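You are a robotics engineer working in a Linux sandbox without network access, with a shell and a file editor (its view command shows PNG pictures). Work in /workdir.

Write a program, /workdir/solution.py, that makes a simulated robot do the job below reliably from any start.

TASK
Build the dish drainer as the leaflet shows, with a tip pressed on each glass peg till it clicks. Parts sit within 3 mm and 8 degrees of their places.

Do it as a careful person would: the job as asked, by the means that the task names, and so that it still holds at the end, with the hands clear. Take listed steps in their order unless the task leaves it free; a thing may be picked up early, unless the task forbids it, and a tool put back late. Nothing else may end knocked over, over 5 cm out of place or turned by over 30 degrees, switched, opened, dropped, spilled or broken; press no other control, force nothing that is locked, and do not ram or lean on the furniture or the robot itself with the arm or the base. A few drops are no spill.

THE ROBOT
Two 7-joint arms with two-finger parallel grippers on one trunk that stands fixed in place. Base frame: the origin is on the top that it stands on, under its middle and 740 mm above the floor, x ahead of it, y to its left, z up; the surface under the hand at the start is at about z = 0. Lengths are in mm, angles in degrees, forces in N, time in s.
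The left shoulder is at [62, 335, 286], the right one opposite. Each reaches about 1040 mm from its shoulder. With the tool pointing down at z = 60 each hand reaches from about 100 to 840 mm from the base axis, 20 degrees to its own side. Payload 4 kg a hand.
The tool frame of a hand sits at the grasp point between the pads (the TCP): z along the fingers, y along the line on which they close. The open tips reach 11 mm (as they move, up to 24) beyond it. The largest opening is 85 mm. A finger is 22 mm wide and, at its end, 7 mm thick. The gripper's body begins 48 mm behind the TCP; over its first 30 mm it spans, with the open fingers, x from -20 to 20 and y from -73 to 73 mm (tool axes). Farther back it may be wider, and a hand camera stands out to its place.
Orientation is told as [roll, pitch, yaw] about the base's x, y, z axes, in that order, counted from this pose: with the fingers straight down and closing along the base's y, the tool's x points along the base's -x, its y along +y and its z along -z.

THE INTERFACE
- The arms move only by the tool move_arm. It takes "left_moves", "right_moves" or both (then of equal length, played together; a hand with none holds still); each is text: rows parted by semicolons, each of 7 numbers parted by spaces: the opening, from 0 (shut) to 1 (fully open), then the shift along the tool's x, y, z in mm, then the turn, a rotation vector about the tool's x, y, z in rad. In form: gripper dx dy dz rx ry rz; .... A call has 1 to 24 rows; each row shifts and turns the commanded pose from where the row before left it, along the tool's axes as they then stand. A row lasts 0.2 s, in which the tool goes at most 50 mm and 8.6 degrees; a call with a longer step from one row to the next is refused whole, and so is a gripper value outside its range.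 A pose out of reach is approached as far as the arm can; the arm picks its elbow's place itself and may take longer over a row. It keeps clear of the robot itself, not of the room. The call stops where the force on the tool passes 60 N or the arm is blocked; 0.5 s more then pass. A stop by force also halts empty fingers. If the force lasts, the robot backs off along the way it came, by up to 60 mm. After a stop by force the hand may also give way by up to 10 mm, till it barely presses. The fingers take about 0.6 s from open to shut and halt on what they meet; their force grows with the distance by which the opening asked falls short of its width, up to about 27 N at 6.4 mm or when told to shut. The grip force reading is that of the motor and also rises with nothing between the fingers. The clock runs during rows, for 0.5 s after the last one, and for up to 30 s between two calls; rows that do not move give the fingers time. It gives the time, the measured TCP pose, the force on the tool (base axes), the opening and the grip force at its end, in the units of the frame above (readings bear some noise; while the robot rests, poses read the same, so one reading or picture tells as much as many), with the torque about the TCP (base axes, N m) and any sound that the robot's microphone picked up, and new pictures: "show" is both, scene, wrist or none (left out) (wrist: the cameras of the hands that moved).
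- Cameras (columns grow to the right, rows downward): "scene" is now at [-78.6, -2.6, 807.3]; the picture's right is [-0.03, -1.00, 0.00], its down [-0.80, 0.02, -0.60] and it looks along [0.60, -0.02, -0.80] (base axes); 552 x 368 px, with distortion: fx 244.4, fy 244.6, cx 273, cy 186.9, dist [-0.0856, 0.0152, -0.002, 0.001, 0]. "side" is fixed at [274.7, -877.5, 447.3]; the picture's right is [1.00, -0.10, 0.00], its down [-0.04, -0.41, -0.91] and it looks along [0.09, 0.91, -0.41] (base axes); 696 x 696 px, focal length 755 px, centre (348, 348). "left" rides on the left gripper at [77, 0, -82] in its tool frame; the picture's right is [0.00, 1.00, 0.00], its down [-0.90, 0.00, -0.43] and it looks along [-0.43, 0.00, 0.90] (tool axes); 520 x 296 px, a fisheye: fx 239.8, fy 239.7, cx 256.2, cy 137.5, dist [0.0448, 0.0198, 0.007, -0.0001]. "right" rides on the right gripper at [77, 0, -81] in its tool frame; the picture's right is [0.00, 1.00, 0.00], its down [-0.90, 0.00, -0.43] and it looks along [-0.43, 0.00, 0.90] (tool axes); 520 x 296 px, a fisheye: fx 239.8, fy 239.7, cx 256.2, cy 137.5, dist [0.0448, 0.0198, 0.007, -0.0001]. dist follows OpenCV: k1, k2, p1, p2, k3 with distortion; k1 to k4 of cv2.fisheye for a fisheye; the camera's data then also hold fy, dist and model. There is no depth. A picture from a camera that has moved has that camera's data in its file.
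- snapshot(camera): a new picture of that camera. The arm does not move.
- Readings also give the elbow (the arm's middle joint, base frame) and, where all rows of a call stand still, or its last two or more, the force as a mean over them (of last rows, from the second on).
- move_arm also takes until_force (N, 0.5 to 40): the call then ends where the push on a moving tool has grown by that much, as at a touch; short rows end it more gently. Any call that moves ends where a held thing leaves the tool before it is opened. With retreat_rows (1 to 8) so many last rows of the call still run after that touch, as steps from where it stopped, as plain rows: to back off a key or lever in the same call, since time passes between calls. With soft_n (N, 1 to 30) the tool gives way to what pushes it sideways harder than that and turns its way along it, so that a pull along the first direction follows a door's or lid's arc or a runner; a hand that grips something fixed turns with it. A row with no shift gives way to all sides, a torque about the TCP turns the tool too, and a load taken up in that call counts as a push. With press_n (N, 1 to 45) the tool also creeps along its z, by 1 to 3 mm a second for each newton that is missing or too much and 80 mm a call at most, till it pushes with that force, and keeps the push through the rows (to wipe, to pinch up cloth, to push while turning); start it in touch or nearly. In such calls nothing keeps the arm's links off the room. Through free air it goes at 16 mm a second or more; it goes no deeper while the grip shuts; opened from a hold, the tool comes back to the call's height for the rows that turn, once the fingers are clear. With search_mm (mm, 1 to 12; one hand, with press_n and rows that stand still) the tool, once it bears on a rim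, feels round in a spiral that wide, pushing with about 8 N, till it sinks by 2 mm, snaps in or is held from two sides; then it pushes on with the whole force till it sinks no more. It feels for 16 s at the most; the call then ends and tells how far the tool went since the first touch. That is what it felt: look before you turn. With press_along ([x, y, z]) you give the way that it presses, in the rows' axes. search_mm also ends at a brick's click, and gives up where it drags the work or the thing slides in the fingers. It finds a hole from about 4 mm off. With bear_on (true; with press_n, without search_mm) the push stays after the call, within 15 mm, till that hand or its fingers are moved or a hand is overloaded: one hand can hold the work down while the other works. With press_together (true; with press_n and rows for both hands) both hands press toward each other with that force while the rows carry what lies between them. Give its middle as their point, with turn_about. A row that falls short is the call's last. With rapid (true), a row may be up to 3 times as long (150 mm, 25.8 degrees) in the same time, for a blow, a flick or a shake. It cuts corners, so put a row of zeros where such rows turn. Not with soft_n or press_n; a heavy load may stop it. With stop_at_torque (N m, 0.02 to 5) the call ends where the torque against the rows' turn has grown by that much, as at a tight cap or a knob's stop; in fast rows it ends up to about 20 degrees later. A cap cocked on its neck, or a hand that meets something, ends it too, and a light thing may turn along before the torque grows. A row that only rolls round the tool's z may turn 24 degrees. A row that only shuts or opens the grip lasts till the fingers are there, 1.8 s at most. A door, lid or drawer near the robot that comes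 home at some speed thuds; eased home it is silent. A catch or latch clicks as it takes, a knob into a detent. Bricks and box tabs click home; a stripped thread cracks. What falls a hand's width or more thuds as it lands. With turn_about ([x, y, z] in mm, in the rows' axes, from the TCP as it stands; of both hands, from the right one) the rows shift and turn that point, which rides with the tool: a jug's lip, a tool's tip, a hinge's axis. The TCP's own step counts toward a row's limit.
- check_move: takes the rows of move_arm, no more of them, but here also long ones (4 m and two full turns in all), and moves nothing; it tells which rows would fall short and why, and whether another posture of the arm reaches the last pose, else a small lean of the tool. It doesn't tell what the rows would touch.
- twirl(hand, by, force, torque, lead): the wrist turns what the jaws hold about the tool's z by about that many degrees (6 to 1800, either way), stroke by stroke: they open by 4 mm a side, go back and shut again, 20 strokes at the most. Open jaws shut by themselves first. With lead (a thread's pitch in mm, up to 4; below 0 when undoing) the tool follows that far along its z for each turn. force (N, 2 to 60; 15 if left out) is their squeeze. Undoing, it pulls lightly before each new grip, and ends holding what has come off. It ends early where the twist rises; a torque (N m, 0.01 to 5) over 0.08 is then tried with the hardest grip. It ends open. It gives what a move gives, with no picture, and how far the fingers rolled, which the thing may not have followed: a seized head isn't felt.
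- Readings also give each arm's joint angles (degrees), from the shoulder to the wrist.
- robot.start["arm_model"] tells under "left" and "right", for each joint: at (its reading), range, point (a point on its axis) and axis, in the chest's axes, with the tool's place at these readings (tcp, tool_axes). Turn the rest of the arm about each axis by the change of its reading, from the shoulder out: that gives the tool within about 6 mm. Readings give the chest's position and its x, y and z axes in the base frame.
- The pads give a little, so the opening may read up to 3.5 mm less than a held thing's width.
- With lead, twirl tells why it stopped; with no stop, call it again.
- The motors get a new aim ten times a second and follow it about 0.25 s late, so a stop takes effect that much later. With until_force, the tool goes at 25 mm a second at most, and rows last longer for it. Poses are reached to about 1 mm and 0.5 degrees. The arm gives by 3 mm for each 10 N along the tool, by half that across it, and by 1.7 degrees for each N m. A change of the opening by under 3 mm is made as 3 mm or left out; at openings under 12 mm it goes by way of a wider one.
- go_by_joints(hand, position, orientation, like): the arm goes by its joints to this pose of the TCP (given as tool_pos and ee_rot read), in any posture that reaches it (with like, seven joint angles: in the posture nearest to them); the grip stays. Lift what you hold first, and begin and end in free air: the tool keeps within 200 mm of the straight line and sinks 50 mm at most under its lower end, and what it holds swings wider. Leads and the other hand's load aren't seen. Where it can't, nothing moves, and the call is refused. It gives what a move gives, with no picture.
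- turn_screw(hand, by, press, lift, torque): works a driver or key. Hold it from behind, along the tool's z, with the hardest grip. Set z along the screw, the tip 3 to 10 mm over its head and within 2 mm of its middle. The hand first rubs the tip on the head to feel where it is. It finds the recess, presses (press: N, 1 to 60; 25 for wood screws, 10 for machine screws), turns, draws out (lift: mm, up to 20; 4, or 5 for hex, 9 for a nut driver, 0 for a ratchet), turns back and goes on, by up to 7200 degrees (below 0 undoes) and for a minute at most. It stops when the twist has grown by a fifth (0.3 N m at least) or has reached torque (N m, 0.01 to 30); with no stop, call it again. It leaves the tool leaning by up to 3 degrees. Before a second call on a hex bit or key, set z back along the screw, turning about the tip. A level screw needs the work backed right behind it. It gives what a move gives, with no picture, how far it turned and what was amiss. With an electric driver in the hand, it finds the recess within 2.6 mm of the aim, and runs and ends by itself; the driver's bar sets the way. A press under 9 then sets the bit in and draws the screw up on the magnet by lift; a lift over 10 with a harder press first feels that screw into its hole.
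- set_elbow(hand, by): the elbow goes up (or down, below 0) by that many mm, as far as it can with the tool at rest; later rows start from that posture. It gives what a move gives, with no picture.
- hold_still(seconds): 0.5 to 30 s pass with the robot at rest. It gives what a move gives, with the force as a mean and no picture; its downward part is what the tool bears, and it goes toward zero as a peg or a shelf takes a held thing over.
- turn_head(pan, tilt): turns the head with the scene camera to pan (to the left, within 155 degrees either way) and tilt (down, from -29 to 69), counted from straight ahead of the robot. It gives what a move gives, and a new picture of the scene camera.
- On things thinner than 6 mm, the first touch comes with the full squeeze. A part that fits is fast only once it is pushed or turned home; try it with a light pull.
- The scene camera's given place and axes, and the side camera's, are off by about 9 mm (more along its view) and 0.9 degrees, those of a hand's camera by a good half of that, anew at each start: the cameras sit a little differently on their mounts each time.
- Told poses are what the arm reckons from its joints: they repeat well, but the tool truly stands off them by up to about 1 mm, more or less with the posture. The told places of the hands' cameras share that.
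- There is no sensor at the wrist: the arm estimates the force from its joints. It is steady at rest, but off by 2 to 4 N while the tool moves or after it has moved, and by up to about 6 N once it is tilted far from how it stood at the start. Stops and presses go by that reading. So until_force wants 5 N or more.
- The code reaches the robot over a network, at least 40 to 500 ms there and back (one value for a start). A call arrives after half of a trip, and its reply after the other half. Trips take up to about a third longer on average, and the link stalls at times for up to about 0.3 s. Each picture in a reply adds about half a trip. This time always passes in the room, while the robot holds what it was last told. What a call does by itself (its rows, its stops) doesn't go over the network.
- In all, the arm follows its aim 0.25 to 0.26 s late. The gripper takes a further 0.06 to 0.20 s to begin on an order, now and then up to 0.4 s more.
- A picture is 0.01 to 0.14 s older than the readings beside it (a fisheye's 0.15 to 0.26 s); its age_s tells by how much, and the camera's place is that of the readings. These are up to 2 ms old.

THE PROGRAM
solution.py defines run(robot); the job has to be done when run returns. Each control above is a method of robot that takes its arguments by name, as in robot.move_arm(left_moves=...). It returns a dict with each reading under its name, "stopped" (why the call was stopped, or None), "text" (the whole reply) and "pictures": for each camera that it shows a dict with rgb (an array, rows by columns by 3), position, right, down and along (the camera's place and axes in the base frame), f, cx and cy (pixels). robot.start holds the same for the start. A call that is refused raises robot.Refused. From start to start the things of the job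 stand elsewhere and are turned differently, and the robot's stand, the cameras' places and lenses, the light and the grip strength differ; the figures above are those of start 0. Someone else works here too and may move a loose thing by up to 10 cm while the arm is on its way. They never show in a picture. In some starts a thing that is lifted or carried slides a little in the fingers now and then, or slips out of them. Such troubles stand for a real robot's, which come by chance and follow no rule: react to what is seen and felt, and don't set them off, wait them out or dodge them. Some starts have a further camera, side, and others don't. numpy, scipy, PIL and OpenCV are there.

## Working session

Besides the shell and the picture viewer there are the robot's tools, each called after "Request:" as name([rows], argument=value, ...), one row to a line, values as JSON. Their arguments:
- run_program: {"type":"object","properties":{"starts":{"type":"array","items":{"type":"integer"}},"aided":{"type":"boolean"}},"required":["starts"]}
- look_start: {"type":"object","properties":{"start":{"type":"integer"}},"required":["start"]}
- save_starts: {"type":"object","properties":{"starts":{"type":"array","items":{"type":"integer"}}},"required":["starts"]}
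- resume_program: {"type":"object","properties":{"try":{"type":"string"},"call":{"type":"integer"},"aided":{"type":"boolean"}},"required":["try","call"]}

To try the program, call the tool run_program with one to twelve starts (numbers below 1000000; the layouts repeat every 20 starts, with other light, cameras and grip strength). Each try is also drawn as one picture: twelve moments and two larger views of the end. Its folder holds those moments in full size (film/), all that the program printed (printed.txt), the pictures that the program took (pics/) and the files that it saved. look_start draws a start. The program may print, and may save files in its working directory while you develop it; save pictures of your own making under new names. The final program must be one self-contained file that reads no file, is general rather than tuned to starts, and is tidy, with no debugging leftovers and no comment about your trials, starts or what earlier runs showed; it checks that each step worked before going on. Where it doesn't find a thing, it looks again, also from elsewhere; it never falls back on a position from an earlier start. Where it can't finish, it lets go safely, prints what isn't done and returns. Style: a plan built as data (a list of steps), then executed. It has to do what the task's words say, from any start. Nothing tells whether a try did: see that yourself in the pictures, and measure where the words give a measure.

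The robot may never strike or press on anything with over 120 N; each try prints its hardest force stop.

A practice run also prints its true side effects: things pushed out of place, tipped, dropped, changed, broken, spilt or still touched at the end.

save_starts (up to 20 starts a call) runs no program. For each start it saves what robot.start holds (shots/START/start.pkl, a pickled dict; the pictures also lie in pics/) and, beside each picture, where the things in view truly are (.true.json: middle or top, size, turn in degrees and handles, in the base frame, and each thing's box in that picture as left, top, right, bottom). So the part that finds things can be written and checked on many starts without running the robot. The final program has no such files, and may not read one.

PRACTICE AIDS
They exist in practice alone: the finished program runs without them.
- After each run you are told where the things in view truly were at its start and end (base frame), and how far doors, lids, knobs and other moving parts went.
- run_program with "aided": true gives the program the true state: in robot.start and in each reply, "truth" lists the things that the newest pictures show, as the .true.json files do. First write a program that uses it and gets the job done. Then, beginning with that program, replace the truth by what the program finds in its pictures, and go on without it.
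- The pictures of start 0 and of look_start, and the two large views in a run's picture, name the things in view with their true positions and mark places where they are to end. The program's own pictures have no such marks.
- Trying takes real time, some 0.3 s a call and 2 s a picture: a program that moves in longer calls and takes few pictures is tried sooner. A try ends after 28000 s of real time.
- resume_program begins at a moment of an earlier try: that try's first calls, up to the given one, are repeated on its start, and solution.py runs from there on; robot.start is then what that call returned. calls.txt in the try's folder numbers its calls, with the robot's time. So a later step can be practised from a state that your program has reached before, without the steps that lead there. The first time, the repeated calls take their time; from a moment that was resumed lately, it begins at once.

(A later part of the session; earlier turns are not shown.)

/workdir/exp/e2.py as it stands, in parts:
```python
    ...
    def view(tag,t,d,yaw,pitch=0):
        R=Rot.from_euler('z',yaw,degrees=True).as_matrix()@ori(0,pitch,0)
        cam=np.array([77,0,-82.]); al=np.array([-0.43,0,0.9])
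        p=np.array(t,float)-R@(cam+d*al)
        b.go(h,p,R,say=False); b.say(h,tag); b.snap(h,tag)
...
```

View /workdir/v/m.png

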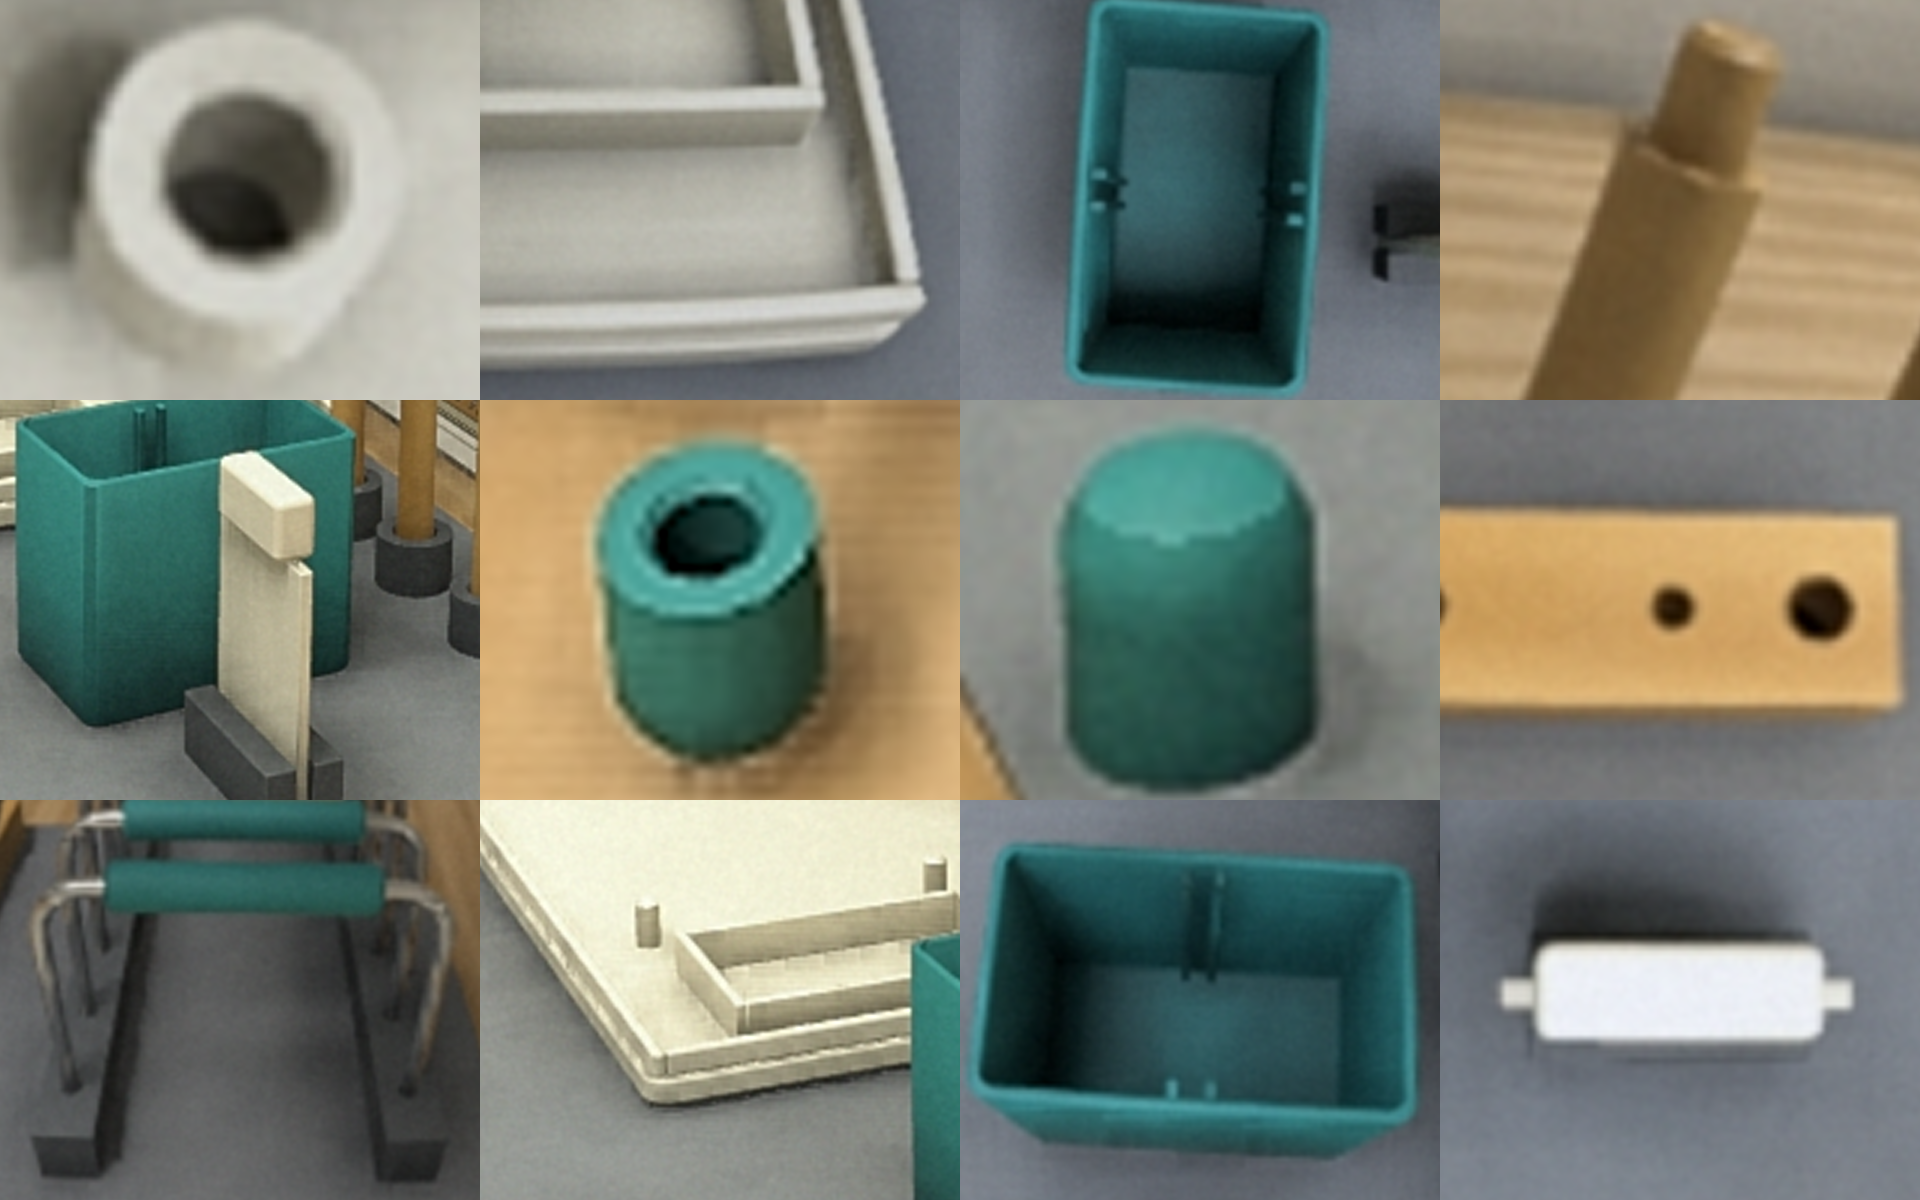

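```bash
cd /workdir; mkdir -p src; cat > src/a_geometry.py <<'E'
import itertools
from collections import namedtuple

import cv2
import numpy as np
from scipy.spatial.transform import Rotation

# ---------------------------------------------------------------- poses (4 x 4, mm)

X, Y, Z = np.eye(3)


def unit(v):
    v = np.asarray(v, float)
    return v / (np.linalg.norm(v, axis=-1, keepdims=True) + 1e-12)


def pose(at=(0, 0, 0), axes=np.eye(3)):
    T = np.eye(4)
    T[:3, :3], T[:3, 3] = axes, at
    return T


def shift(x=0.0, y=0.0, z=0.0):
    return pose((x, y, z))


def turn(axis, degrees):
    return pose(axes=cv2.Rodrigues(np.asarray(axis, float) * np.radians(degrees))[0])


def inverse(T):
    return pose(-T[:3, :3].T @ T[:3, 3], T[:3, :3].T)


def carry(T, points):
    return np.asarray(points, float) @ T[:3, :3].T + T[:3, 3]


def twist_of(T):
    """A pose as six numbers: its shift and its rotation vector."""
    return np.r_[T[:3, 3], Rotation.from_matrix(T[:3, :3]).as_rotvec()]


def from_twist(v):
    return pose(v[:3], cv2.Rodrigues(np.array(v[3:], float))[0])


def gap_between(A, B):
    """Distance in mm and angle in degrees between two poses."""
    v = twist_of(inverse(A) @ B)
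    return np.linalg.norm(v[:3]), np.degrees(np.linalg.norm(v[3:]))


def axes_along(z, x=X):
    """Axes with this z, and with x as near to the given one as it can be."""
    z = unit(z)
    y = np.cross(z, x)
    y = unit(y if np.linalg.norm(y) > 1e-6 else np.cross(z, Y))
    return np.column_stack([np.cross(y, z), y, z])


# ---------------------------------------------------------------- solid models

BOX, ROD, BALL, DISC = range(4)
Solid = namedtuple("Solid", "kind centre axes half colour")


def box(xs, ys, zs, colour):
    span = np.array([xs, ys, zs], float)
    return Solid(BOX, span.mean(1), np.eye(3), abs(span[:, 1] - span[:, 0]) / 2, colour)


def rod(start, end, radius, colour):
    start, end = np.array(start, float), np.array(end, float)
    half = (radius, radius, np.linalg.norm(end - start) / 2)
    return Solid(ROD, (start + end) / 2, axes_along(end - start), half, colour)


def post(x, y, zs, radius, colour):
    return rod((x, y, zs[0]), (x, y, zs[1]), radius, colour)


def ball(centre, half, colour):
    return Solid(BALL, centre, np.eye(3), half, colour)


def mouth(centre, normal, radius, colour):
    """The dark opening of a hole, as a disc just over its face."""
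    return Solid(DISC, np.add(centre, 0.03 * unit(normal)), axes_along(normal), (radius, radius, 0.01), colour)


def fence(x, y, half_x, half_y, wall, zs, colour):
    """Four walls round a rectangle, given by its outer size."""
    return ([box((x - half_x, x + half_x), (y + s * (half_y - wall), y + s * half_y), zs, colour) for s in (-1, 1)]
            + [box((x + s * (half_x - wall), x + s * half_x), (y - half_y + wall, y + half_y - wall), zs, colour)
               for s in (-1, 1)])


class Model:
    """A set of convex solids that can be moved, joined, looked at and measured against."""

    def __init__(self, kind, centre, axes, half, colour):
        self.kind, self.centre, self.axes, self.half, self.colour = kind, centre, axes, half, colour

    @classmethod
    def of(cls, solids):
        return cls(*(np.array(column) for column in zip(*solids)))

    @classmethod
    def joined(cls, models):
        return cls(*(np.concatenate(column) for column in zip(*(m.columns() for m in models))))

    def columns(self):
        return self.kind, self.centre, self.axes, self.half, self.colour

    def only(self, chosen):
        return Model(*(column[chosen] for column in self.columns()))

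    def at(self, T):
        return Model(self.kind, carry(T, self.centre), T[:3, :3] @ self.axes, self.half, self.colour)

    def cast(self, eye, rays):
        """For each ray from the eye: distance to the first solid, its index (or -1) and its normal there."""
        to = self.centre - eye
        along = rays @ to.T
        reach = (self.half ** 2).sum(1)
        i, j = np.nonzero(((to ** 2).sum(1) - along ** 2 < reach) & (along > -np.sqrt(reach)))
        o = (np.einsum("nab,na->nb", self.axes, -to) / self.half)[j]
        d = np.einsum("nab,na->nb", self.axes[j], rays[i]) / self.half[j] + 1e-12
        kind = self.kind[j][:, None]
        curved = (kind == BALL) | ((kind != BOX) & (np.arange(3) < 2))
        near = np.where(curved, -np.inf, (-np.sign(d) - o) / d)
        far = np.where(curved, np.inf, (np.sign(d) - o) / d)
        a, b, c = (d * d * curved).sum(1) + 1e-18, (o * d * curved).sum(1), (o * o * curved).sum(1) - 1
        root = np.sqrt(np.maximum(b * b - a * c, 0))
        enter = np.maximum(near.max(1), (-b - root) / a)
        hit = np.nonzero((enter < np.minimum(far.min(1), (-b + root) / a)) & (enter > 0))[0]
        hit = hit[np.argsort(-enter[hit])]
        spot = o[hit] + d[hit] * enter[hit, None]
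        flat = near[hit] >= enter[hit, None]
        facing = np.where(flat.any(1, keepdims=True), flat, curved[hit]) * spot / self.half[j[hit]]
        distance, index, normal = np.full(len(rays), np.inf), np.full(len(rays), -1), np.zeros((len(rays), 3))
        distance[i[hit]], index[i[hit]] = enter[hit], j[hit]
        normal[i[hit]] = unit(np.einsum("nab,nb->na", self.axes[j[hit]], facing))
        return distance, index, normal

    def outline(self, eye, spacing):
        """Points and tangents along the solids' edges and, as the eye sees them, their silhouettes."""
        points, tangents = [], []
        for kind, centre, axes, half in zip(self.kind, self.centre, self.axes, self.half):
            step = spacing * np.linalg.norm(centre - eye)
            seen_from = axes.T @ (eye - centre) / half
            curves = []

            def line(middle, k):
                n = max(1, int(2 * half[k] / step))
                curves.append((middle + np.outer((np.arange(n) + 0.5) * 2 / n - 1, np.eye(3)[k]),
                               np.tile(np.eye(3)[k], (n, 1))))

            def ring(middle, u, v):
                n = 4 * max(3, int(1.6 * half[0] / step))
                angle = (np.arange(n)[:, None] + 0.5) * 2 * np.pi / n
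                curves.append((middle + np.cos(angle) * u + np.sin(angle) * v, np.cos(angle) * v - np.sin(angle) * u))

            if kind == BOX:
                for k, s, t in itertools.product(range(3), (-1, 1), (-1, 1)):
                    if s * seen_from[(k + 1) % 3] > 1 or t * seen_from[(k + 2) % 3] > 1:
                        line(np.roll([0.0, s, t], k), k)
            elif kind == BALL:
                far = max(np.linalg.norm(seen_from), 1.01)
                u, v, w = axes_along(seen_from).T
                ring(w / far, *(np.sqrt(1 - 1 / far ** 2) * np.array([u, v])))
            else:
                ring(Z, X, Y)
                far = np.linalg.norm(seen_from[:2])
                if kind == ROD:
                    ring(-Z, X, Y)
                    for s in (-1, 1) if far > 1 else ():
                        angle = np.arctan2(seen_from[1], seen_from[0]) + s * np.arccos(1 / far)
                        line(np.array([np.cos(angle), np.sin(angle), 0]), 2)
            for p, t in curves:
                points.append(centre + (p * half) @ axes.T)
                tangents.append((t * half) @ axes.T)
        return np.vstack(points), unit(np.vstack(tangents))

    def clearance(self, points):
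        """Distance of each point from the nearest solid, below zero inside."""
        q = abs(np.einsum("nab,pna->pnb", self.axes, points[:, None] - self.centre))
        round_ = self.kind != BOX
        q[:, round_, 0] = np.hypot(q[:, round_, 0], q[:, round_, 1])
        q[:, round_, 1] = -1e3
        q -= self.half
        return (np.linalg.norm(np.maximum(q, 0), axis=2) + np.minimum(q.max(2), 0)).min(1)
E
cat > src/c_vision.py <<'E'
# ---------------------------------------------------------------- pictures and model fitting


class Frame:
    """A pose that is being estimated, with what was expected of it (spreads in mm and degrees, own axes)."""

    def __init__(self, T, mm=1.0, degrees=1.0):
        self.T, self.expected = T.copy(), T.copy()
        self.spread = np.r_[np.ones(3) * mm, np.radians(np.ones(3) * degrees)]


def chained(frames):
    T = np.eye(4)
    for frame in frames:
        T = T @ frame.T
    return T


Body = namedtuple("Body", "model chain")


class View:
    """A picture with its lens; the chain of frames leads from the base to the camera."""

    def __init__(self, picture, chain):
        self.chain = chain
        self.rgb = np.ascontiguousarray(picture["rgb"])
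        self.smooth = cv2.GaussianBlur(self.rgb.astype(np.float32), (0, 0), 0.6)
        self.focal = np.array([picture["f"], picture.get("fy", picture["f"])])
        self.middle = np.array([picture["cx"], picture["cy"]])
        self.dist = np.array(picture.get("dist", np.zeros(5)), float)
        self.fisheye = picture.get("model") == "fisheye"
        self.size = np.array(self.rgb.shape[1::-1])

    @property
    def T(self):
        return chained(self.chain)

    def bent(self, xy):
        """The lens's distortion of ideal picture coordinates."""
        r2, k = (xy ** 2).sum(-1, keepdims=True), self.dist
        if self.fisheye:
            return xy * (1 + r2 * (k[0] + r2 * (k[1] + r2 * (k[2] + r2 * k[3]))))
        r2 = np.minimum(r2, 3.0)
        return (xy * (1 + r2 * (k[0] + r2 * (k[1] + r2 * k[4])))
                + 2 * xy * (xy * k[[3, 2]]).sum(-1, keepdims=True) + r2 * k[[3, 2]])

    def pixels(self, points):
        p = carry(inverse(self.T), points)
        if self.fisheye:
            off = np.linalg.norm(p[..., :2], axis=-1, keepdims=True) + 1e-9
            xy = p[..., :2] / off * np.arctan2(off, p[..., 2:])
        else:
            xy = p[..., :2] / np.maximum(p[..., 2:], 1e-3)
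        return self.bent(xy) * self.focal + self.middle

    def rays(self, pixels):
        target = (np.asarray(pixels, float) - self.middle) / self.focal
        xy = target.copy()
        for _ in range(12):
            xy += 0.8 * (target - self.bent(xy))
        if self.fisheye:
            angle = np.linalg.norm(xy, axis=-1, keepdims=True) + 1e-9
            local = np.concatenate([xy * np.sin(angle) / angle, np.cos(angle)], -1)
        else:
            local = unit(np.concatenate([xy, np.ones_like(xy[..., :1])], -1))
        return local @ self.T[:3, :3].T

    def on_level(self, pixels, z):
        """Where the rays through these pixels meet a level plane."""
        rays, eye = self.rays(pixels), self.T[:3, 3]
        return eye + rays * (z - eye[2]) / np.minimum(rays[..., 2:], -1e-3)

    def inside(self, pixels, margin=3):
        return ((pixels >= margin) & (pixels <= self.size - 1 - margin)).all(-1)

    def colours(self, pixels):
        flat = pixels.reshape(-1, 2).astype(np.float32)
        flat = np.pad(flat, ((0, 256 - len(flat) % 256), (0, 0))).reshape(-1, 256, 2)
        found = cv2.remap(self.smooth, flat, None, cv2.INTER_CUBIC, borderMode=cv2.BORDER_REPLICATE)
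        return found.reshape(-1, 3)[:pixels.size // 2].reshape(*pixels.shape[:-1], 3)


def placed(bodies):
    return Model.joined([body.model.at(chained(body.chain)) for body in bodies])


def expected_colours(scene, eye, rays):
    _, index, normal = scene.cast(eye, rays)
    colour = np.where(index[:, None] < 0, np.nan, scene.colour[index])
    return colour * (0.68 + 0.32 * normal[:, 2:].clip(0, 1))


class Edges:
    """The edges that a body should show in a view, each with the change of colour across it."""

    def __init__(self, view, body, scene, spacing=3.0):
        self.view, self.body = view, body
        T, eye = chained(body.chain), view.T[:3, 3]
        points, tangents = body.model.at(T).outline(eye, spacing / view.focal[0])
        pixels = view.pixels(points)
        keep = view.inside(pixels)
        points, tangents, pixels = points[keep], tangents[keep], pixels[keep]
        keep = scene.cast(eye, unit(points - eye))[0] > np.linalg.norm(points - eye, axis=1) - 0.5
        points, tangents, pixels = points[keep], tangents[keep], pixels[keep]
        normals = unit(view.pixels(points + 0.1 * tangents) - pixels)[:, ::-1] * (1, -1)
        sides = view.rays(np.vstack([pixels + d * normals for d in (-1.8, -0.4, 0.4, 1.8)]))
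        colours = expected_colours(scene, eye, sides).reshape(4, -1, 3)
        step, wide_step = colours[2] - colours[1], colours[3] - colours[0]
        keep = (np.linalg.norm(step, axis=1) > 28) & ((unit(step) * wide_step).sum(1) > 22)
        self.local = carry(inverse(T), points[keep])
        self.normals, self.change = normals[keep], unit(step[keep])
        self.found, self.weight = pixels[keep], np.zeros(keep.sum())

    def points(self):
        return carry(chained(self.body.chain), self.local)

    def search(self, reach):
        """Finds each edge in the picture, within so many pixels of its expected place."""
        pixels = self.view.pixels(self.points())
        offsets = np.arange(-reach - 1, reach + 1.01, 0.5)
        profile = self.view.colours(pixels[:, None] + offsets[:, None] * self.normals[:, None])
        slope = profile[:, 2:] - profile[:, :-2]
        fitting = np.einsum("nkc,nc->nk", slope, self.change)
        fitting *= fitting > 0.45 * np.linalg.norm(slope, axis=2)
        before, middle, after = fitting[:, :-2], fitting[:, 1:-1], fitting[:, 2:]
        offsets = offsets[2:-2]
        peaks = middle * ((middle >= before) & (middle > after))
        k = (np.sqrt(peaks) * np.exp(-0.5 * (offsets / reach) ** 2)).argmax(1)
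        row = np.arange(len(k))
        bend = before[row, k] - 2 * middle[row, k] + after[row, k] - 1e-6
        fine = (0.25 * (before[row, k] - after[row, k]) / bend).clip(-0.25, 0.25)
        self.found = pixels + (offsets[k] + fine)[:, None] * self.normals
        self.weight = ((peaks[row, k] - 2.5) / 12).clip(0, 1)

    def errors(self):
        return ((self.view.pixels(self.points()) - self.found) * self.normals).sum(1)

    def slopes(self, free):
        """How each error changes with each free frame's six numbers."""
        points = self.points()
        moved = self.view.pixels(points[:, None] + 0.01 * np.eye(3)) - self.view.pixels(points)[:, None]
        by_point = np.einsum("nkp,np->nk", moved, self.normals) / 0.01
        result = np.zeros((len(points), len(free), 6))
        for chain, sign in ((self.body.chain, 1), (self.view.chain, -1)):
            for depth, frame in enumerate(chain):
                if frame in free:
                    T = chained(chain[:depth + 1])
                    result[:, free.index(frame)] += sign * np.hstack(
                        [by_point @ T[:3, :3], np.cross(points - T[:3, 3], by_point) @ T[:3, :3]])
        return result.reshape(len(points), 6 * len(free))

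    def confirmed(self, within=1.0):
        return (self.weight > 0.15) & (abs(self.errors()) < within)


Sight = namedtuple("Sight", "view bodies others")
EDGE_NOISE = 0.7


def fit(sights, free, reaches=(6, 3, 2), spacing=3.0):
    """Moves the free frames till the bodies' edges lie on those in the pictures. Returns the edges."""
    precision = np.concatenate([1 / frame.spread ** 2 for frame in free])
    for reach in reaches:
        groups = []
        for sight in sights:
            scene = placed(sight.bodies + sight.others)
            groups += [Edges(sight.view, body, scene, spacing) for body in sight.bodies]
        for edges in groups:
            edges.search(reach)
        slopes = np.vstack([edges.slopes(free) for edges in groups])
        errors = np.concatenate([edges.errors() for edges in groups])
        weight = np.concatenate([edges.weight for edges in groups]) / EDGE_NOISE ** 2
        strayed = np.concatenate([twist_of(inverse(frame.expected) @ frame.T) for frame in free])
        step = np.zeros(len(precision))
        for scale in np.geomspace(reach / 2, max(0.45, reach / 6), 6):
            trust = weight / (1 + ((errors + slopes @ step) / scale) ** 2)
            step = -np.linalg.solve(slopes.T @ (slopes * trust[:, None]) + np.diag(precision),
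                                    slopes.T @ (trust * errors) + precision * strayed)
        for frame, twist in zip(free, step.reshape(-1, 6)):
            frame.T = frame.T @ from_twist(twist)
    return groups


def agreement(groups, within=1.0):
    """The share of the expected edges that the pictures confirm."""
    confirmed = np.concatenate([edges.confirmed(within) for edges in groups])
    return confirmed.sum() / max(len(confirmed), 12)
E
cat > meas.py <<'E'
import pickle,sys
for f in('a_geometry','c_vision'): exec(open(f'src/{f}.py').read())
CREAM=(222,220,208);MAT=(116,119,131);SLATE=(72,72,78);TEAL=(42,138,134);BAMBOO=(205,155,80);WOOD=(196,160,110);HOLE=(45,38,30);SHADOW=(95,94,86);BLACK=(32,31,30);PAD=(100,100,102);STEEL=(150,145,140);UNK=(np.nan,)*3
DOWN=pose(axes=np.diag([-1.,1,-1]))
def toolpose(p):
    return pose(*p[p['cam']+'_pose'])
def campose(p):
    U,_,V=np.linalg.svd(np.array([p['right'],p['down'],p['along']]).T); return pose(p['position'],U@V)
P0=dict(tx=107,ty=155,tz=27,tw=3,fz=17,sx=77,sy=0,sp=62,sz=40,sr=11.5,sh=6.5,px0=-80,px1=20,py0=-54,py1=140,pz=31,pr=3.5,gx=-30,gy=-111,ghx=48.5,ghy=31.5,gz=31,gw=3,bx0=-168,bx1=113,by0=-420,by1=420,
 cx=77,cy=-200,cp=47,cz=28,cr=12,rx0=-21,rx1=79,ry0=197,ry1=397,rw=9,rz=28,dx=-28,dy=-345,dl=24,dw0=2,dw1=11,dz=30)
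def kit(p):
    globals().update(p)
    tray=[box((-tx,tx),(-ty,ty),(11,fz),CREAM)]+fence(0,0,tx,ty,tw,(fz,tz),CREAM)+fence(gx,gy,ghx,ghy,gw,(fz,gz),CREAM)
    for k in range(-2,3): tray+=[post(sx,sy+k*sp,(fz,sz),sr,CREAM),mouth((sx,sy+k*sp,sz),Z,sh,SHADOW)]
    for x in(px0,px1):
        for y in(py0,py1): tray.append(post(x,y,(fz,pz),pr,CREAM))
    st=[box((bx0,bx1),(by0,by1),(0,10),WOOD),box((bx0+1,bx1-1),(by0+1,by1-1),(10,11),MAT)]
    st+=[post(cx,cy-k*cp,(11,cz),cr,SLATE) for k in range(5)]
    st+=[box((x-rw,x+rw),(ry0,ry1),(11,rz),SLATE) for x in(rx0,rx1)]
    st+=[box((dx+s*dw0,dx+s*dw1),(dy-dl,dy+dl),(11,dz),SLATE) for s in(-1,1)]
    return Model.of(tray+st)
F0=dict(tipz=11.,fx=11.,fy=42.6,ft=7.,fl=37.,fo=0.)
def fingers(p):
    globals().update(p)
    return Model.of([box((fo-fx,fo+fx),(s*fy,s*(fy+ft)),(tipz-fl,tipz),BLACK) for s in(-1,1)])
def links():
    return Model.of([box((-20,20),(s*36,s*75),(-60,-16),UNK) for s in(-1,1)]+[box((-38,38),(-60,60),(-140,-52),UNK)]+[box((-12,12),(s*48,s*58),(-20,-5),UNK) for s in(-1,1)])
def draw(groups,s=2):
    v=groups[0].view; im=cv2.resize(v.rgb[:,:,::-1],None,fx=s,fy=s,interpolation=cv2.INTER_CUBIC)
    for e in groups:
        for p,ok in zip(v.pixels(e.points()),e.confirmed()):
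            x,y=((p+.5)*s-.5).round().astype(int); im[y:y+2,x:x+2]=(0,255,0) if ok else (0,0,255)
    return np.ascontiguousarray(im[::-1,::-1])
def shape_fit(sights_fn,params,names,free,reaches,spacing=3.0):
    """sights_fn(params)->sights with fresh models; joint fit of frames and shape numbers"""
    for reach in reaches:
        S=sights_fn(params); J=[];E=[];W=[];G=[]
        pert=[sights_fn({**params,n:params[n]+1e-3}) for n in names]
        for si,s in enumerate(S):
            scene=placed(s.bodies+s.others)
            for bi,b in enumerate(s.bodies):
                e=Edges(s.view,b,scene,spacing); G.append(e)
                if not len(e.local): continue
                e.search(reach); T=chained(b.chain); eye=s.view.T[:3,3]; sp_=spacing/s.view.focal[0]
                allp=b.model.at(T).outline(eye,sp_)[0]
                from scipy.spatial import cKDTree
                idx=cKDTree(allp).query(e.points())[1]; px=s.view.pixels(e.points()); cols=[]
                for q in pert:
                    m=q[si].bodies[bi].model; ch=np.nonzero((abs(m.centre-b.model.centre)+abs(m.half-b.model.half)).sum(1)>0)[0]
                    if not len(ch): cols.append(np.zeros(len(px))); continue
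                    a0=b.model.only(ch).at(T).outline(eye,sp_)[0]; a1=m.only(ch).at(T).outline(eye,sp_)[0]
                    if len(a0)!=len(a1): cols.append(np.zeros(len(px))); continue
                    dd,ii=cKDTree(a0).query(e.points()); pp=e.points()+np.where(dd[:,None]<1e-6,(a1-a0)[ii],0)
                    cols.append(((s.view.pixels(pp)-px)*e.normals).sum(1)/1e-3)
                J.append(np.hstack([e.slopes(free),np.array(cols).T.reshape(len(px),-1)]));E.append(e.errors());W.append(e.weight)
        J=np.vstack(J);E=np.concatenate(E);W=np.concatenate(W)/.49
        prec=np.r_[np.concatenate([1/f.spread**2 for f in free]),np.ones(len(names))/9]
        stray=np.r_[np.concatenate([twist_of(inverse(f.expected)@f.T) for f in free]),np.zeros(len(names))]
        st=np.zeros(len(prec))
        for sc in np.geomspace(reach/2,max(.45,reach/6),6):
            t=W/(1+((E+J@st)/sc)**2); st=-np.linalg.solve(J.T@(J*t[:,None])+np.diag(prec),J.T@(t*E)+prec*stray)
        for f,tw_ in zip(free,st[:6*len(free)].reshape(-1,6)): f.T=f.T@from_twist(tw_)
        for n,d in zip(names,st[6*len(free):]): params[n]+=d
        print(reach,'agree',round(agreement(G),3),'med',np.median(abs(E[W>.3])).round(3),flush=True)
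    print({n:round(params[n],2) for n in names})
    return G
def tw(T): v=twist_of(T); return np.r_[v[:3],np.degrees(v[3:])].round(2)
TABLE=Body(Model.of([box((-300,900),(-900,900),(-20,0),WOOD)]),[])
E
cat > m1.py <<'E'
exec(open('meas.py').read())
S=[s for s in pickle.load(open('runs/004_start0/shots.pkl','rb')) if s['cam']!='scene']; H=pickle.load(open('runs/004_start0/he.pkl','rb'))
for h in('right','left'):
    A=np.array([twist_of(inverse(toolpose(s))@campose(s)) for s in S if s['cam']==h]); print(h,A.mean(0).round(4),A.std(0).round(3))
    H[h+'0']=from_twist(A.mean(0)); print(H[h+'0'].round(4))
mount={h:Frame(H[h+'0'],8,1) for h in('right','left')}
for h in mount: mount[h].T=H[h+'0']@from_twist(H[h])
K=Frame(shift(386,10,0),(3,3,1),(.01,.01,1))
V=[View(s,[Frame(campose(s)@inverse(H[s['cam']+'0']),.5,.1),mount[s['cam']]]) for s in S]
p={**P0,**F0}
blk=Body(Model.of([box((325,420),(-282,-215),(11,90),UNK),box((350,366),(-360,-310),(31,106),UNK)]+[post(463,-190-47*k,(29,110),7,UNK) for k in range(5)]+[box((360,470),(215,400),(32,110),UNK),box((278,306),(200,416),(11,34),UNK)]),[])
L=links()
def sights(p):
    k=kit(p); f=fingers(p)
    return [Sight(v,[Body(k,[K]),Body(f,v.chain[:1])],[TABLE,blk,Body(L,v.chain[:1])]) for v in V]
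free=[K]+list(mount.values())+[v.chain[0] for v in V]
names=[n for n in p if n not in()]
G=shape_fit(sights,p,names,free,(6,4,3,2,2,1.5),4)
print(tw(K.T),[tw(inverse(m.expected)@m.T) for m in mount.values()])
D=np.array([tw(inverse(v.chain[0].expected)@v.chain[0].T) for v in V]); print(D.std(0)); print(D[:14])
ims=[draw(G[2*i:2*i+2]) for i in(1,3,12,20,27,34)]
cv2.imwrite('v/m.png',np.vstack([np.hstack(ims[i:i+2]) for i in(0,2,4)]))
pickle.dump((p,K.T,{h:m.T for h,m in mount.items()},[v.chain[0].T for v in V]),open('m1.pkl','wb'))
E
time python3 m1.py
```

```text
right [ 77.2322   0.2306 -81.2052  -0.3493  -0.3477   1.5423] [0.369 0.345 0.295 0.001 0.002 0.001]
[[ 4.00000e-04 -9.02900e-01 -4.29900e-01  7.72322e+01]
 [ 1.00000e+00  0.00000e+00  1.00000e-03  2.30600e-01]
 [-9.00000e-04 -4.29900e-01  9.02900e-01 -8.12052e+01]
 [ 0.00000e+00  0.00000e+00  0.00000e+00  1.00000e+00]]
left [ 76.996    0.3161 -81.4773  -0.3496  -0.348    1.5419] [0.322 0.467 0.415 0.002 0.001 0.001]
[[ 8.00000e-04 -9.02700e-01 -4.30200e-01  7.69960e+01]
 [ 1.00000e+00  3.00000e-04  1.10000e-03  3.16100e-01]
 [-9.00000e-04 -4.30200e-01  9.02700e-01 -8.14773e+01]
 [ 0.00000e+00  0.00000e+00  0.00000e+00  1.00000e+00]]
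6 agree 0.441 med 1.532
4 agree 0.889 med 0.23
3 agree 0.901 med 0.203
2 agree 0.905 med 0.19
2 agree 0.903 med 0.185
1.5 agree 0.904 med 0.182
{'tx': np.float64(108.09), 'ty': np.float64(155.97), 'tz': np.float64(27.63), 'tw': np.float64(3.74), 'fz': np.float64(20.06), 'sx': np.float64(78.17), 'sy': np.float64(0.06), 'sp': np.float64(64.01), 'sz': np.float64(41.38), 'sr': np.float64(10.68), 'sh': np.float64(6.06), 'px0': np.float64(-79.64), 'px1': np.float64(20.35), 'py0': np.float64(-53.92), 'py1': np.float64(138.08), 'pz': np.float64(34.53), 'pr': np.float64(3.64), 'gx': np.float64(-29.85), 'gy': np.float64(-112.0), 'ghx': np.float64(48.84), 'ghy': np.float64(31.84), 'gz': np.float64(33.69), 'gw': np.float64(3.15), 'bx0': np.float64(-171.76), 'bx1': np.float64(115.96), 'by0': np.float64(-415.85), 'by1': np.float64(416.12), 'cx': np.float64(77.09), 'cy': np.float64(-199.9), 'cp': np.float64(46.9), 'cz': np.float64(28.28), 'cr': np.float64(12.66), 'rx0': np.float64(-20.44), 'rx1': np.float64(79.03), 'ry0': np.float64(193.93), 'ry1': np.float64(401.34), 'rw': np.float64(9.01), 'rz': np.float64(30.75), 'dx': np.float64(-27.68), 'dy': np.float64(-344.6), 'dl': np.float64(25.55), 'dw0': np.float64(2.49), 'dw1': np.float64(11.99), 'dz': np.float64(30.25), 'tipz': np.float64(14.17), 'fx': np.float64(9.97), 'fy': np.float64(43.83), 'ft': np.float64(8.56), 'fl': np.float64(37.01), 'fo': np.float64(-3.47)}Traceback (most recent call last):
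  File "/workdir/m1.py", line 19, in <module>
    print(tw(K.T),[tw(inverse(m.expected)@m.T) for m in mount.values()])
          ~~^^^^^
TypeError: 'numpy.float64' object is not callable

real	1m25.017s
user	1m37.237s
sys	0m11.307s
```

View /workdir/v/m.png

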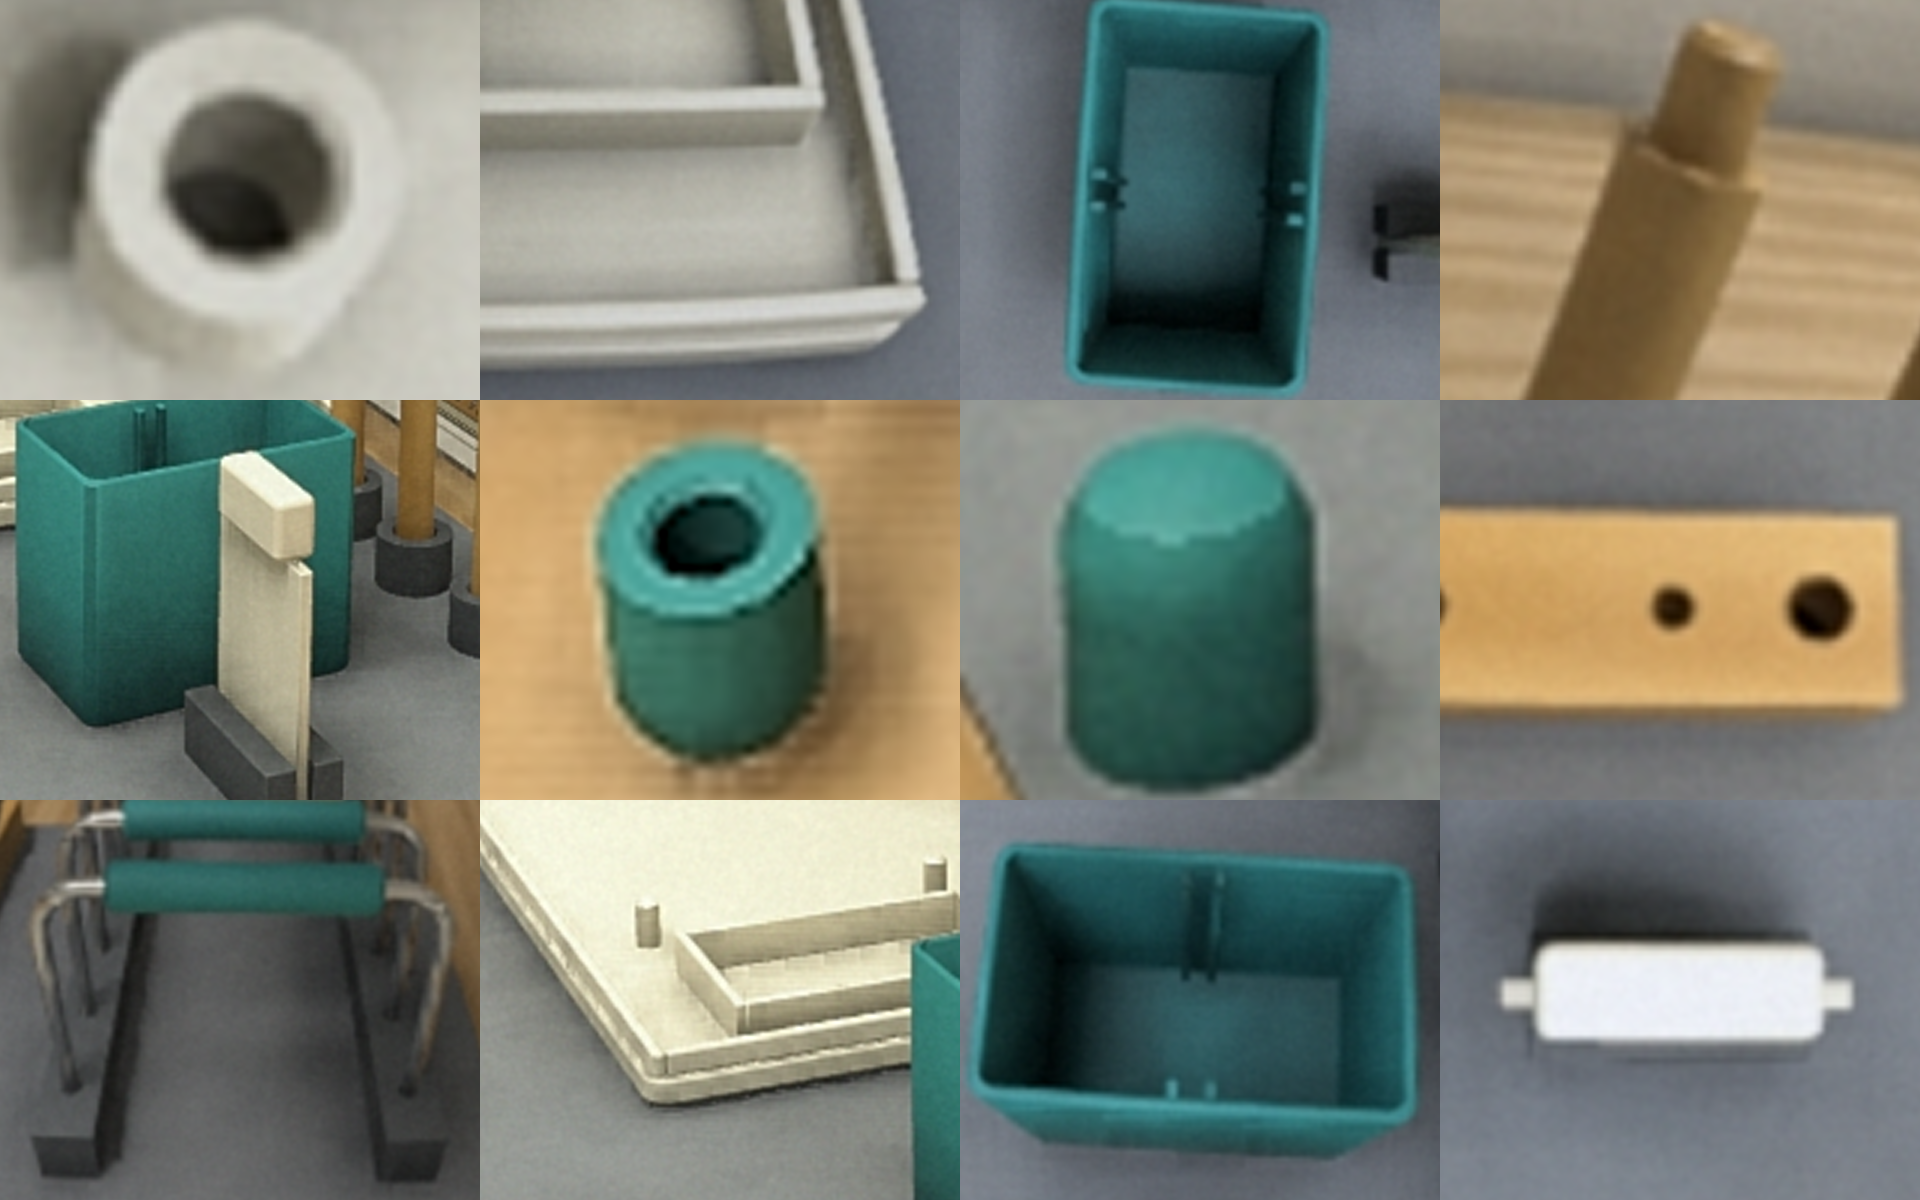

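```bash
cd /workdir; sed -i 's/^def tw(T)/def six(T)/; s/print({n:round(params\[n\],2) for n in names})/print(" ".join(f"{n}={params[n]:.2f}" for n in names))/' meas.py; sed -i 's/\btw(/six(/g' m1.py
sed -i 's/^P0=dict.*/P0=dict(tx=108,ty=156,tz=27.5,tw=3.5,fz=20,sx=78,sy=0,sp=64,sz=41.4,sr=10.7,sh=6.1,px0=-79.7,px1=20.3,py0=-54,py1=138,pz=34.5,pr=3.6,gx=-29.8,gy=-112,ghx=48.8,ghy=31.8,gz=33.7,gw=3.1,bx0=-172,bx1=116,by0=-416,by1=416,/; s/^ cx=77.*/ cx=77,cy=-200,cp=47,cz=28.3,cr=12.6,rx0=-20.5,rx1=79,ry0=194,ry1=401,rw=9,rz=31,dx=-27.7,dy=-344.6,dl=25.5,dw0=2.4,dw1=12,dz=30.3)/' meas.py
sed -i 's/(6,4,3,2,2,1.5),4/(4,3,2,1.5,1.5),4/; s/^ims=.*/ims=[draw(G[2*i:2*i+2],1.9) for i in(12,20,27,34)]/; s/for i in(0,2,4)/for i in(0,2)/' m1.py; python3 m1.py
```

```text
right [ 77.2322   0.2306 -81.2052  -0.3493  -0.3477   1.5423] [0.369 0.345 0.295 0.001 0.002 0.001]
[[ 4.00000e-04 -9.02900e-01 -4.29900e-01  7.72322e+01]
 [ 1.00000e+00  0.00000e+00  1.00000e-03  2.30600e-01]
 [-9.00000e-04 -4.29900e-01  9.02900e-01 -8.12052e+01]
 [ 0.00000e+00  0.00000e+00  0.00000e+00  1.00000e+00]]
left [ 76.996    0.3161 -81.4773  -0.3496  -0.348    1.5419] [0.322 0.467 0.415 0.002 0.001 0.001]
[[ 8.00000e-04 -9.02700e-01 -4.30200e-01  7.69960e+01]
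 [ 1.00000e+00  3.00000e-04  1.10000e-03  3.16100e-01]
 [-9.00000e-04 -4.30200e-01  9.02700e-01 -8.14773e+01]
 [ 0.00000e+00  0.00000e+00  0.00000e+00  1.00000e+00]]
4 agree 0.862 med 0.733
3 agree 0.9 med 0.196
2 agree 0.904 med 0.186
1.5 agree 0.903 med 0.179
1.5 agree 0.902 med 0.177
tx=108.06 ty=155.95 tz=27.73 tw=3.73 fz=20.17 sx=78.15 sy=0.06 sp=64.00 sz=41.47 sr=10.68 sh=6.06 px0=-79.67 px1=20.33 py0=-53.91 py1=138.07 pz=34.62 pr=3.66 gx=-29.86 gy=-112.00 ghx=48.83 ghy=31.84 gz=33.78 gw=3.14 bx0=-171.83 bx1=115.98 by0=-415.87 by1=416.15 cx=77.08 cy=-199.88 cp=46.91 cz=28.32 cr=12.65 rx0=-20.48 rx1=79.04 ry0=193.97 ry1=401.41 rw=9.01 rz=30.75 dx=-27.70 dy=-344.60 dl=25.56 dw0=2.49 dw1=11.99 dz=30.29 tipz=14.09 fx=9.98 fy=43.84 ft=8.55 fl=37.02 fo=-3.44
[ 3.8508e+02  9.9600e+00 -4.0000e-02  1.0000e-02 -0.0000e+00  6.0000e-02] [array([ 3.99,  0.92,  7.64, -0.34,  0.07, -0.03]), array([ 1.38,  2.62, -8.96, -0.23,  0.17, -0.63])]
[0.51213182 0.3267448  0.42440777 0.09071007 0.06655275 0.07739974]
[[-1.6   0.34 -0.14  0.05  0.22  0.04]
 [ 0.25  0.39 -0.53  0.04 -0.04  0.01]
 [ 0.26 -0.05 -0.39  0.02 -0.1   0.08]
 [-0.71  0.03 -0.81 -0.11  0.03 -0.12]
 [-0.04  0.52 -0.61 -0.12 -0.03 -0.09]
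 [ 0.65  0.33  0.13 -0.05  0.06 -0.11]
 [ 0.43  0.24 -0.78 -0.02 -0.03 -0.12]
 [ 0.59  0.69 -0.08 -0.11  0.13  0.  ]
 [ 0.25 -0.07 -0.34  0.02 -0.02  0.09]
 [ 0.63 -0.13 -0.42  0.03  0.04  0.09]
 [ 0.45  0.4   0.27  0.09 -0.09  0.05]
 [ 0.65 -0.37 -0.04 -0.06 -0.06  0.06]
 [-0.26  0.11  0.5   0.01  0.04  0.01]
 [ 1.06  0.02 -0.01  0.15 -0.05 -0.03]]
```

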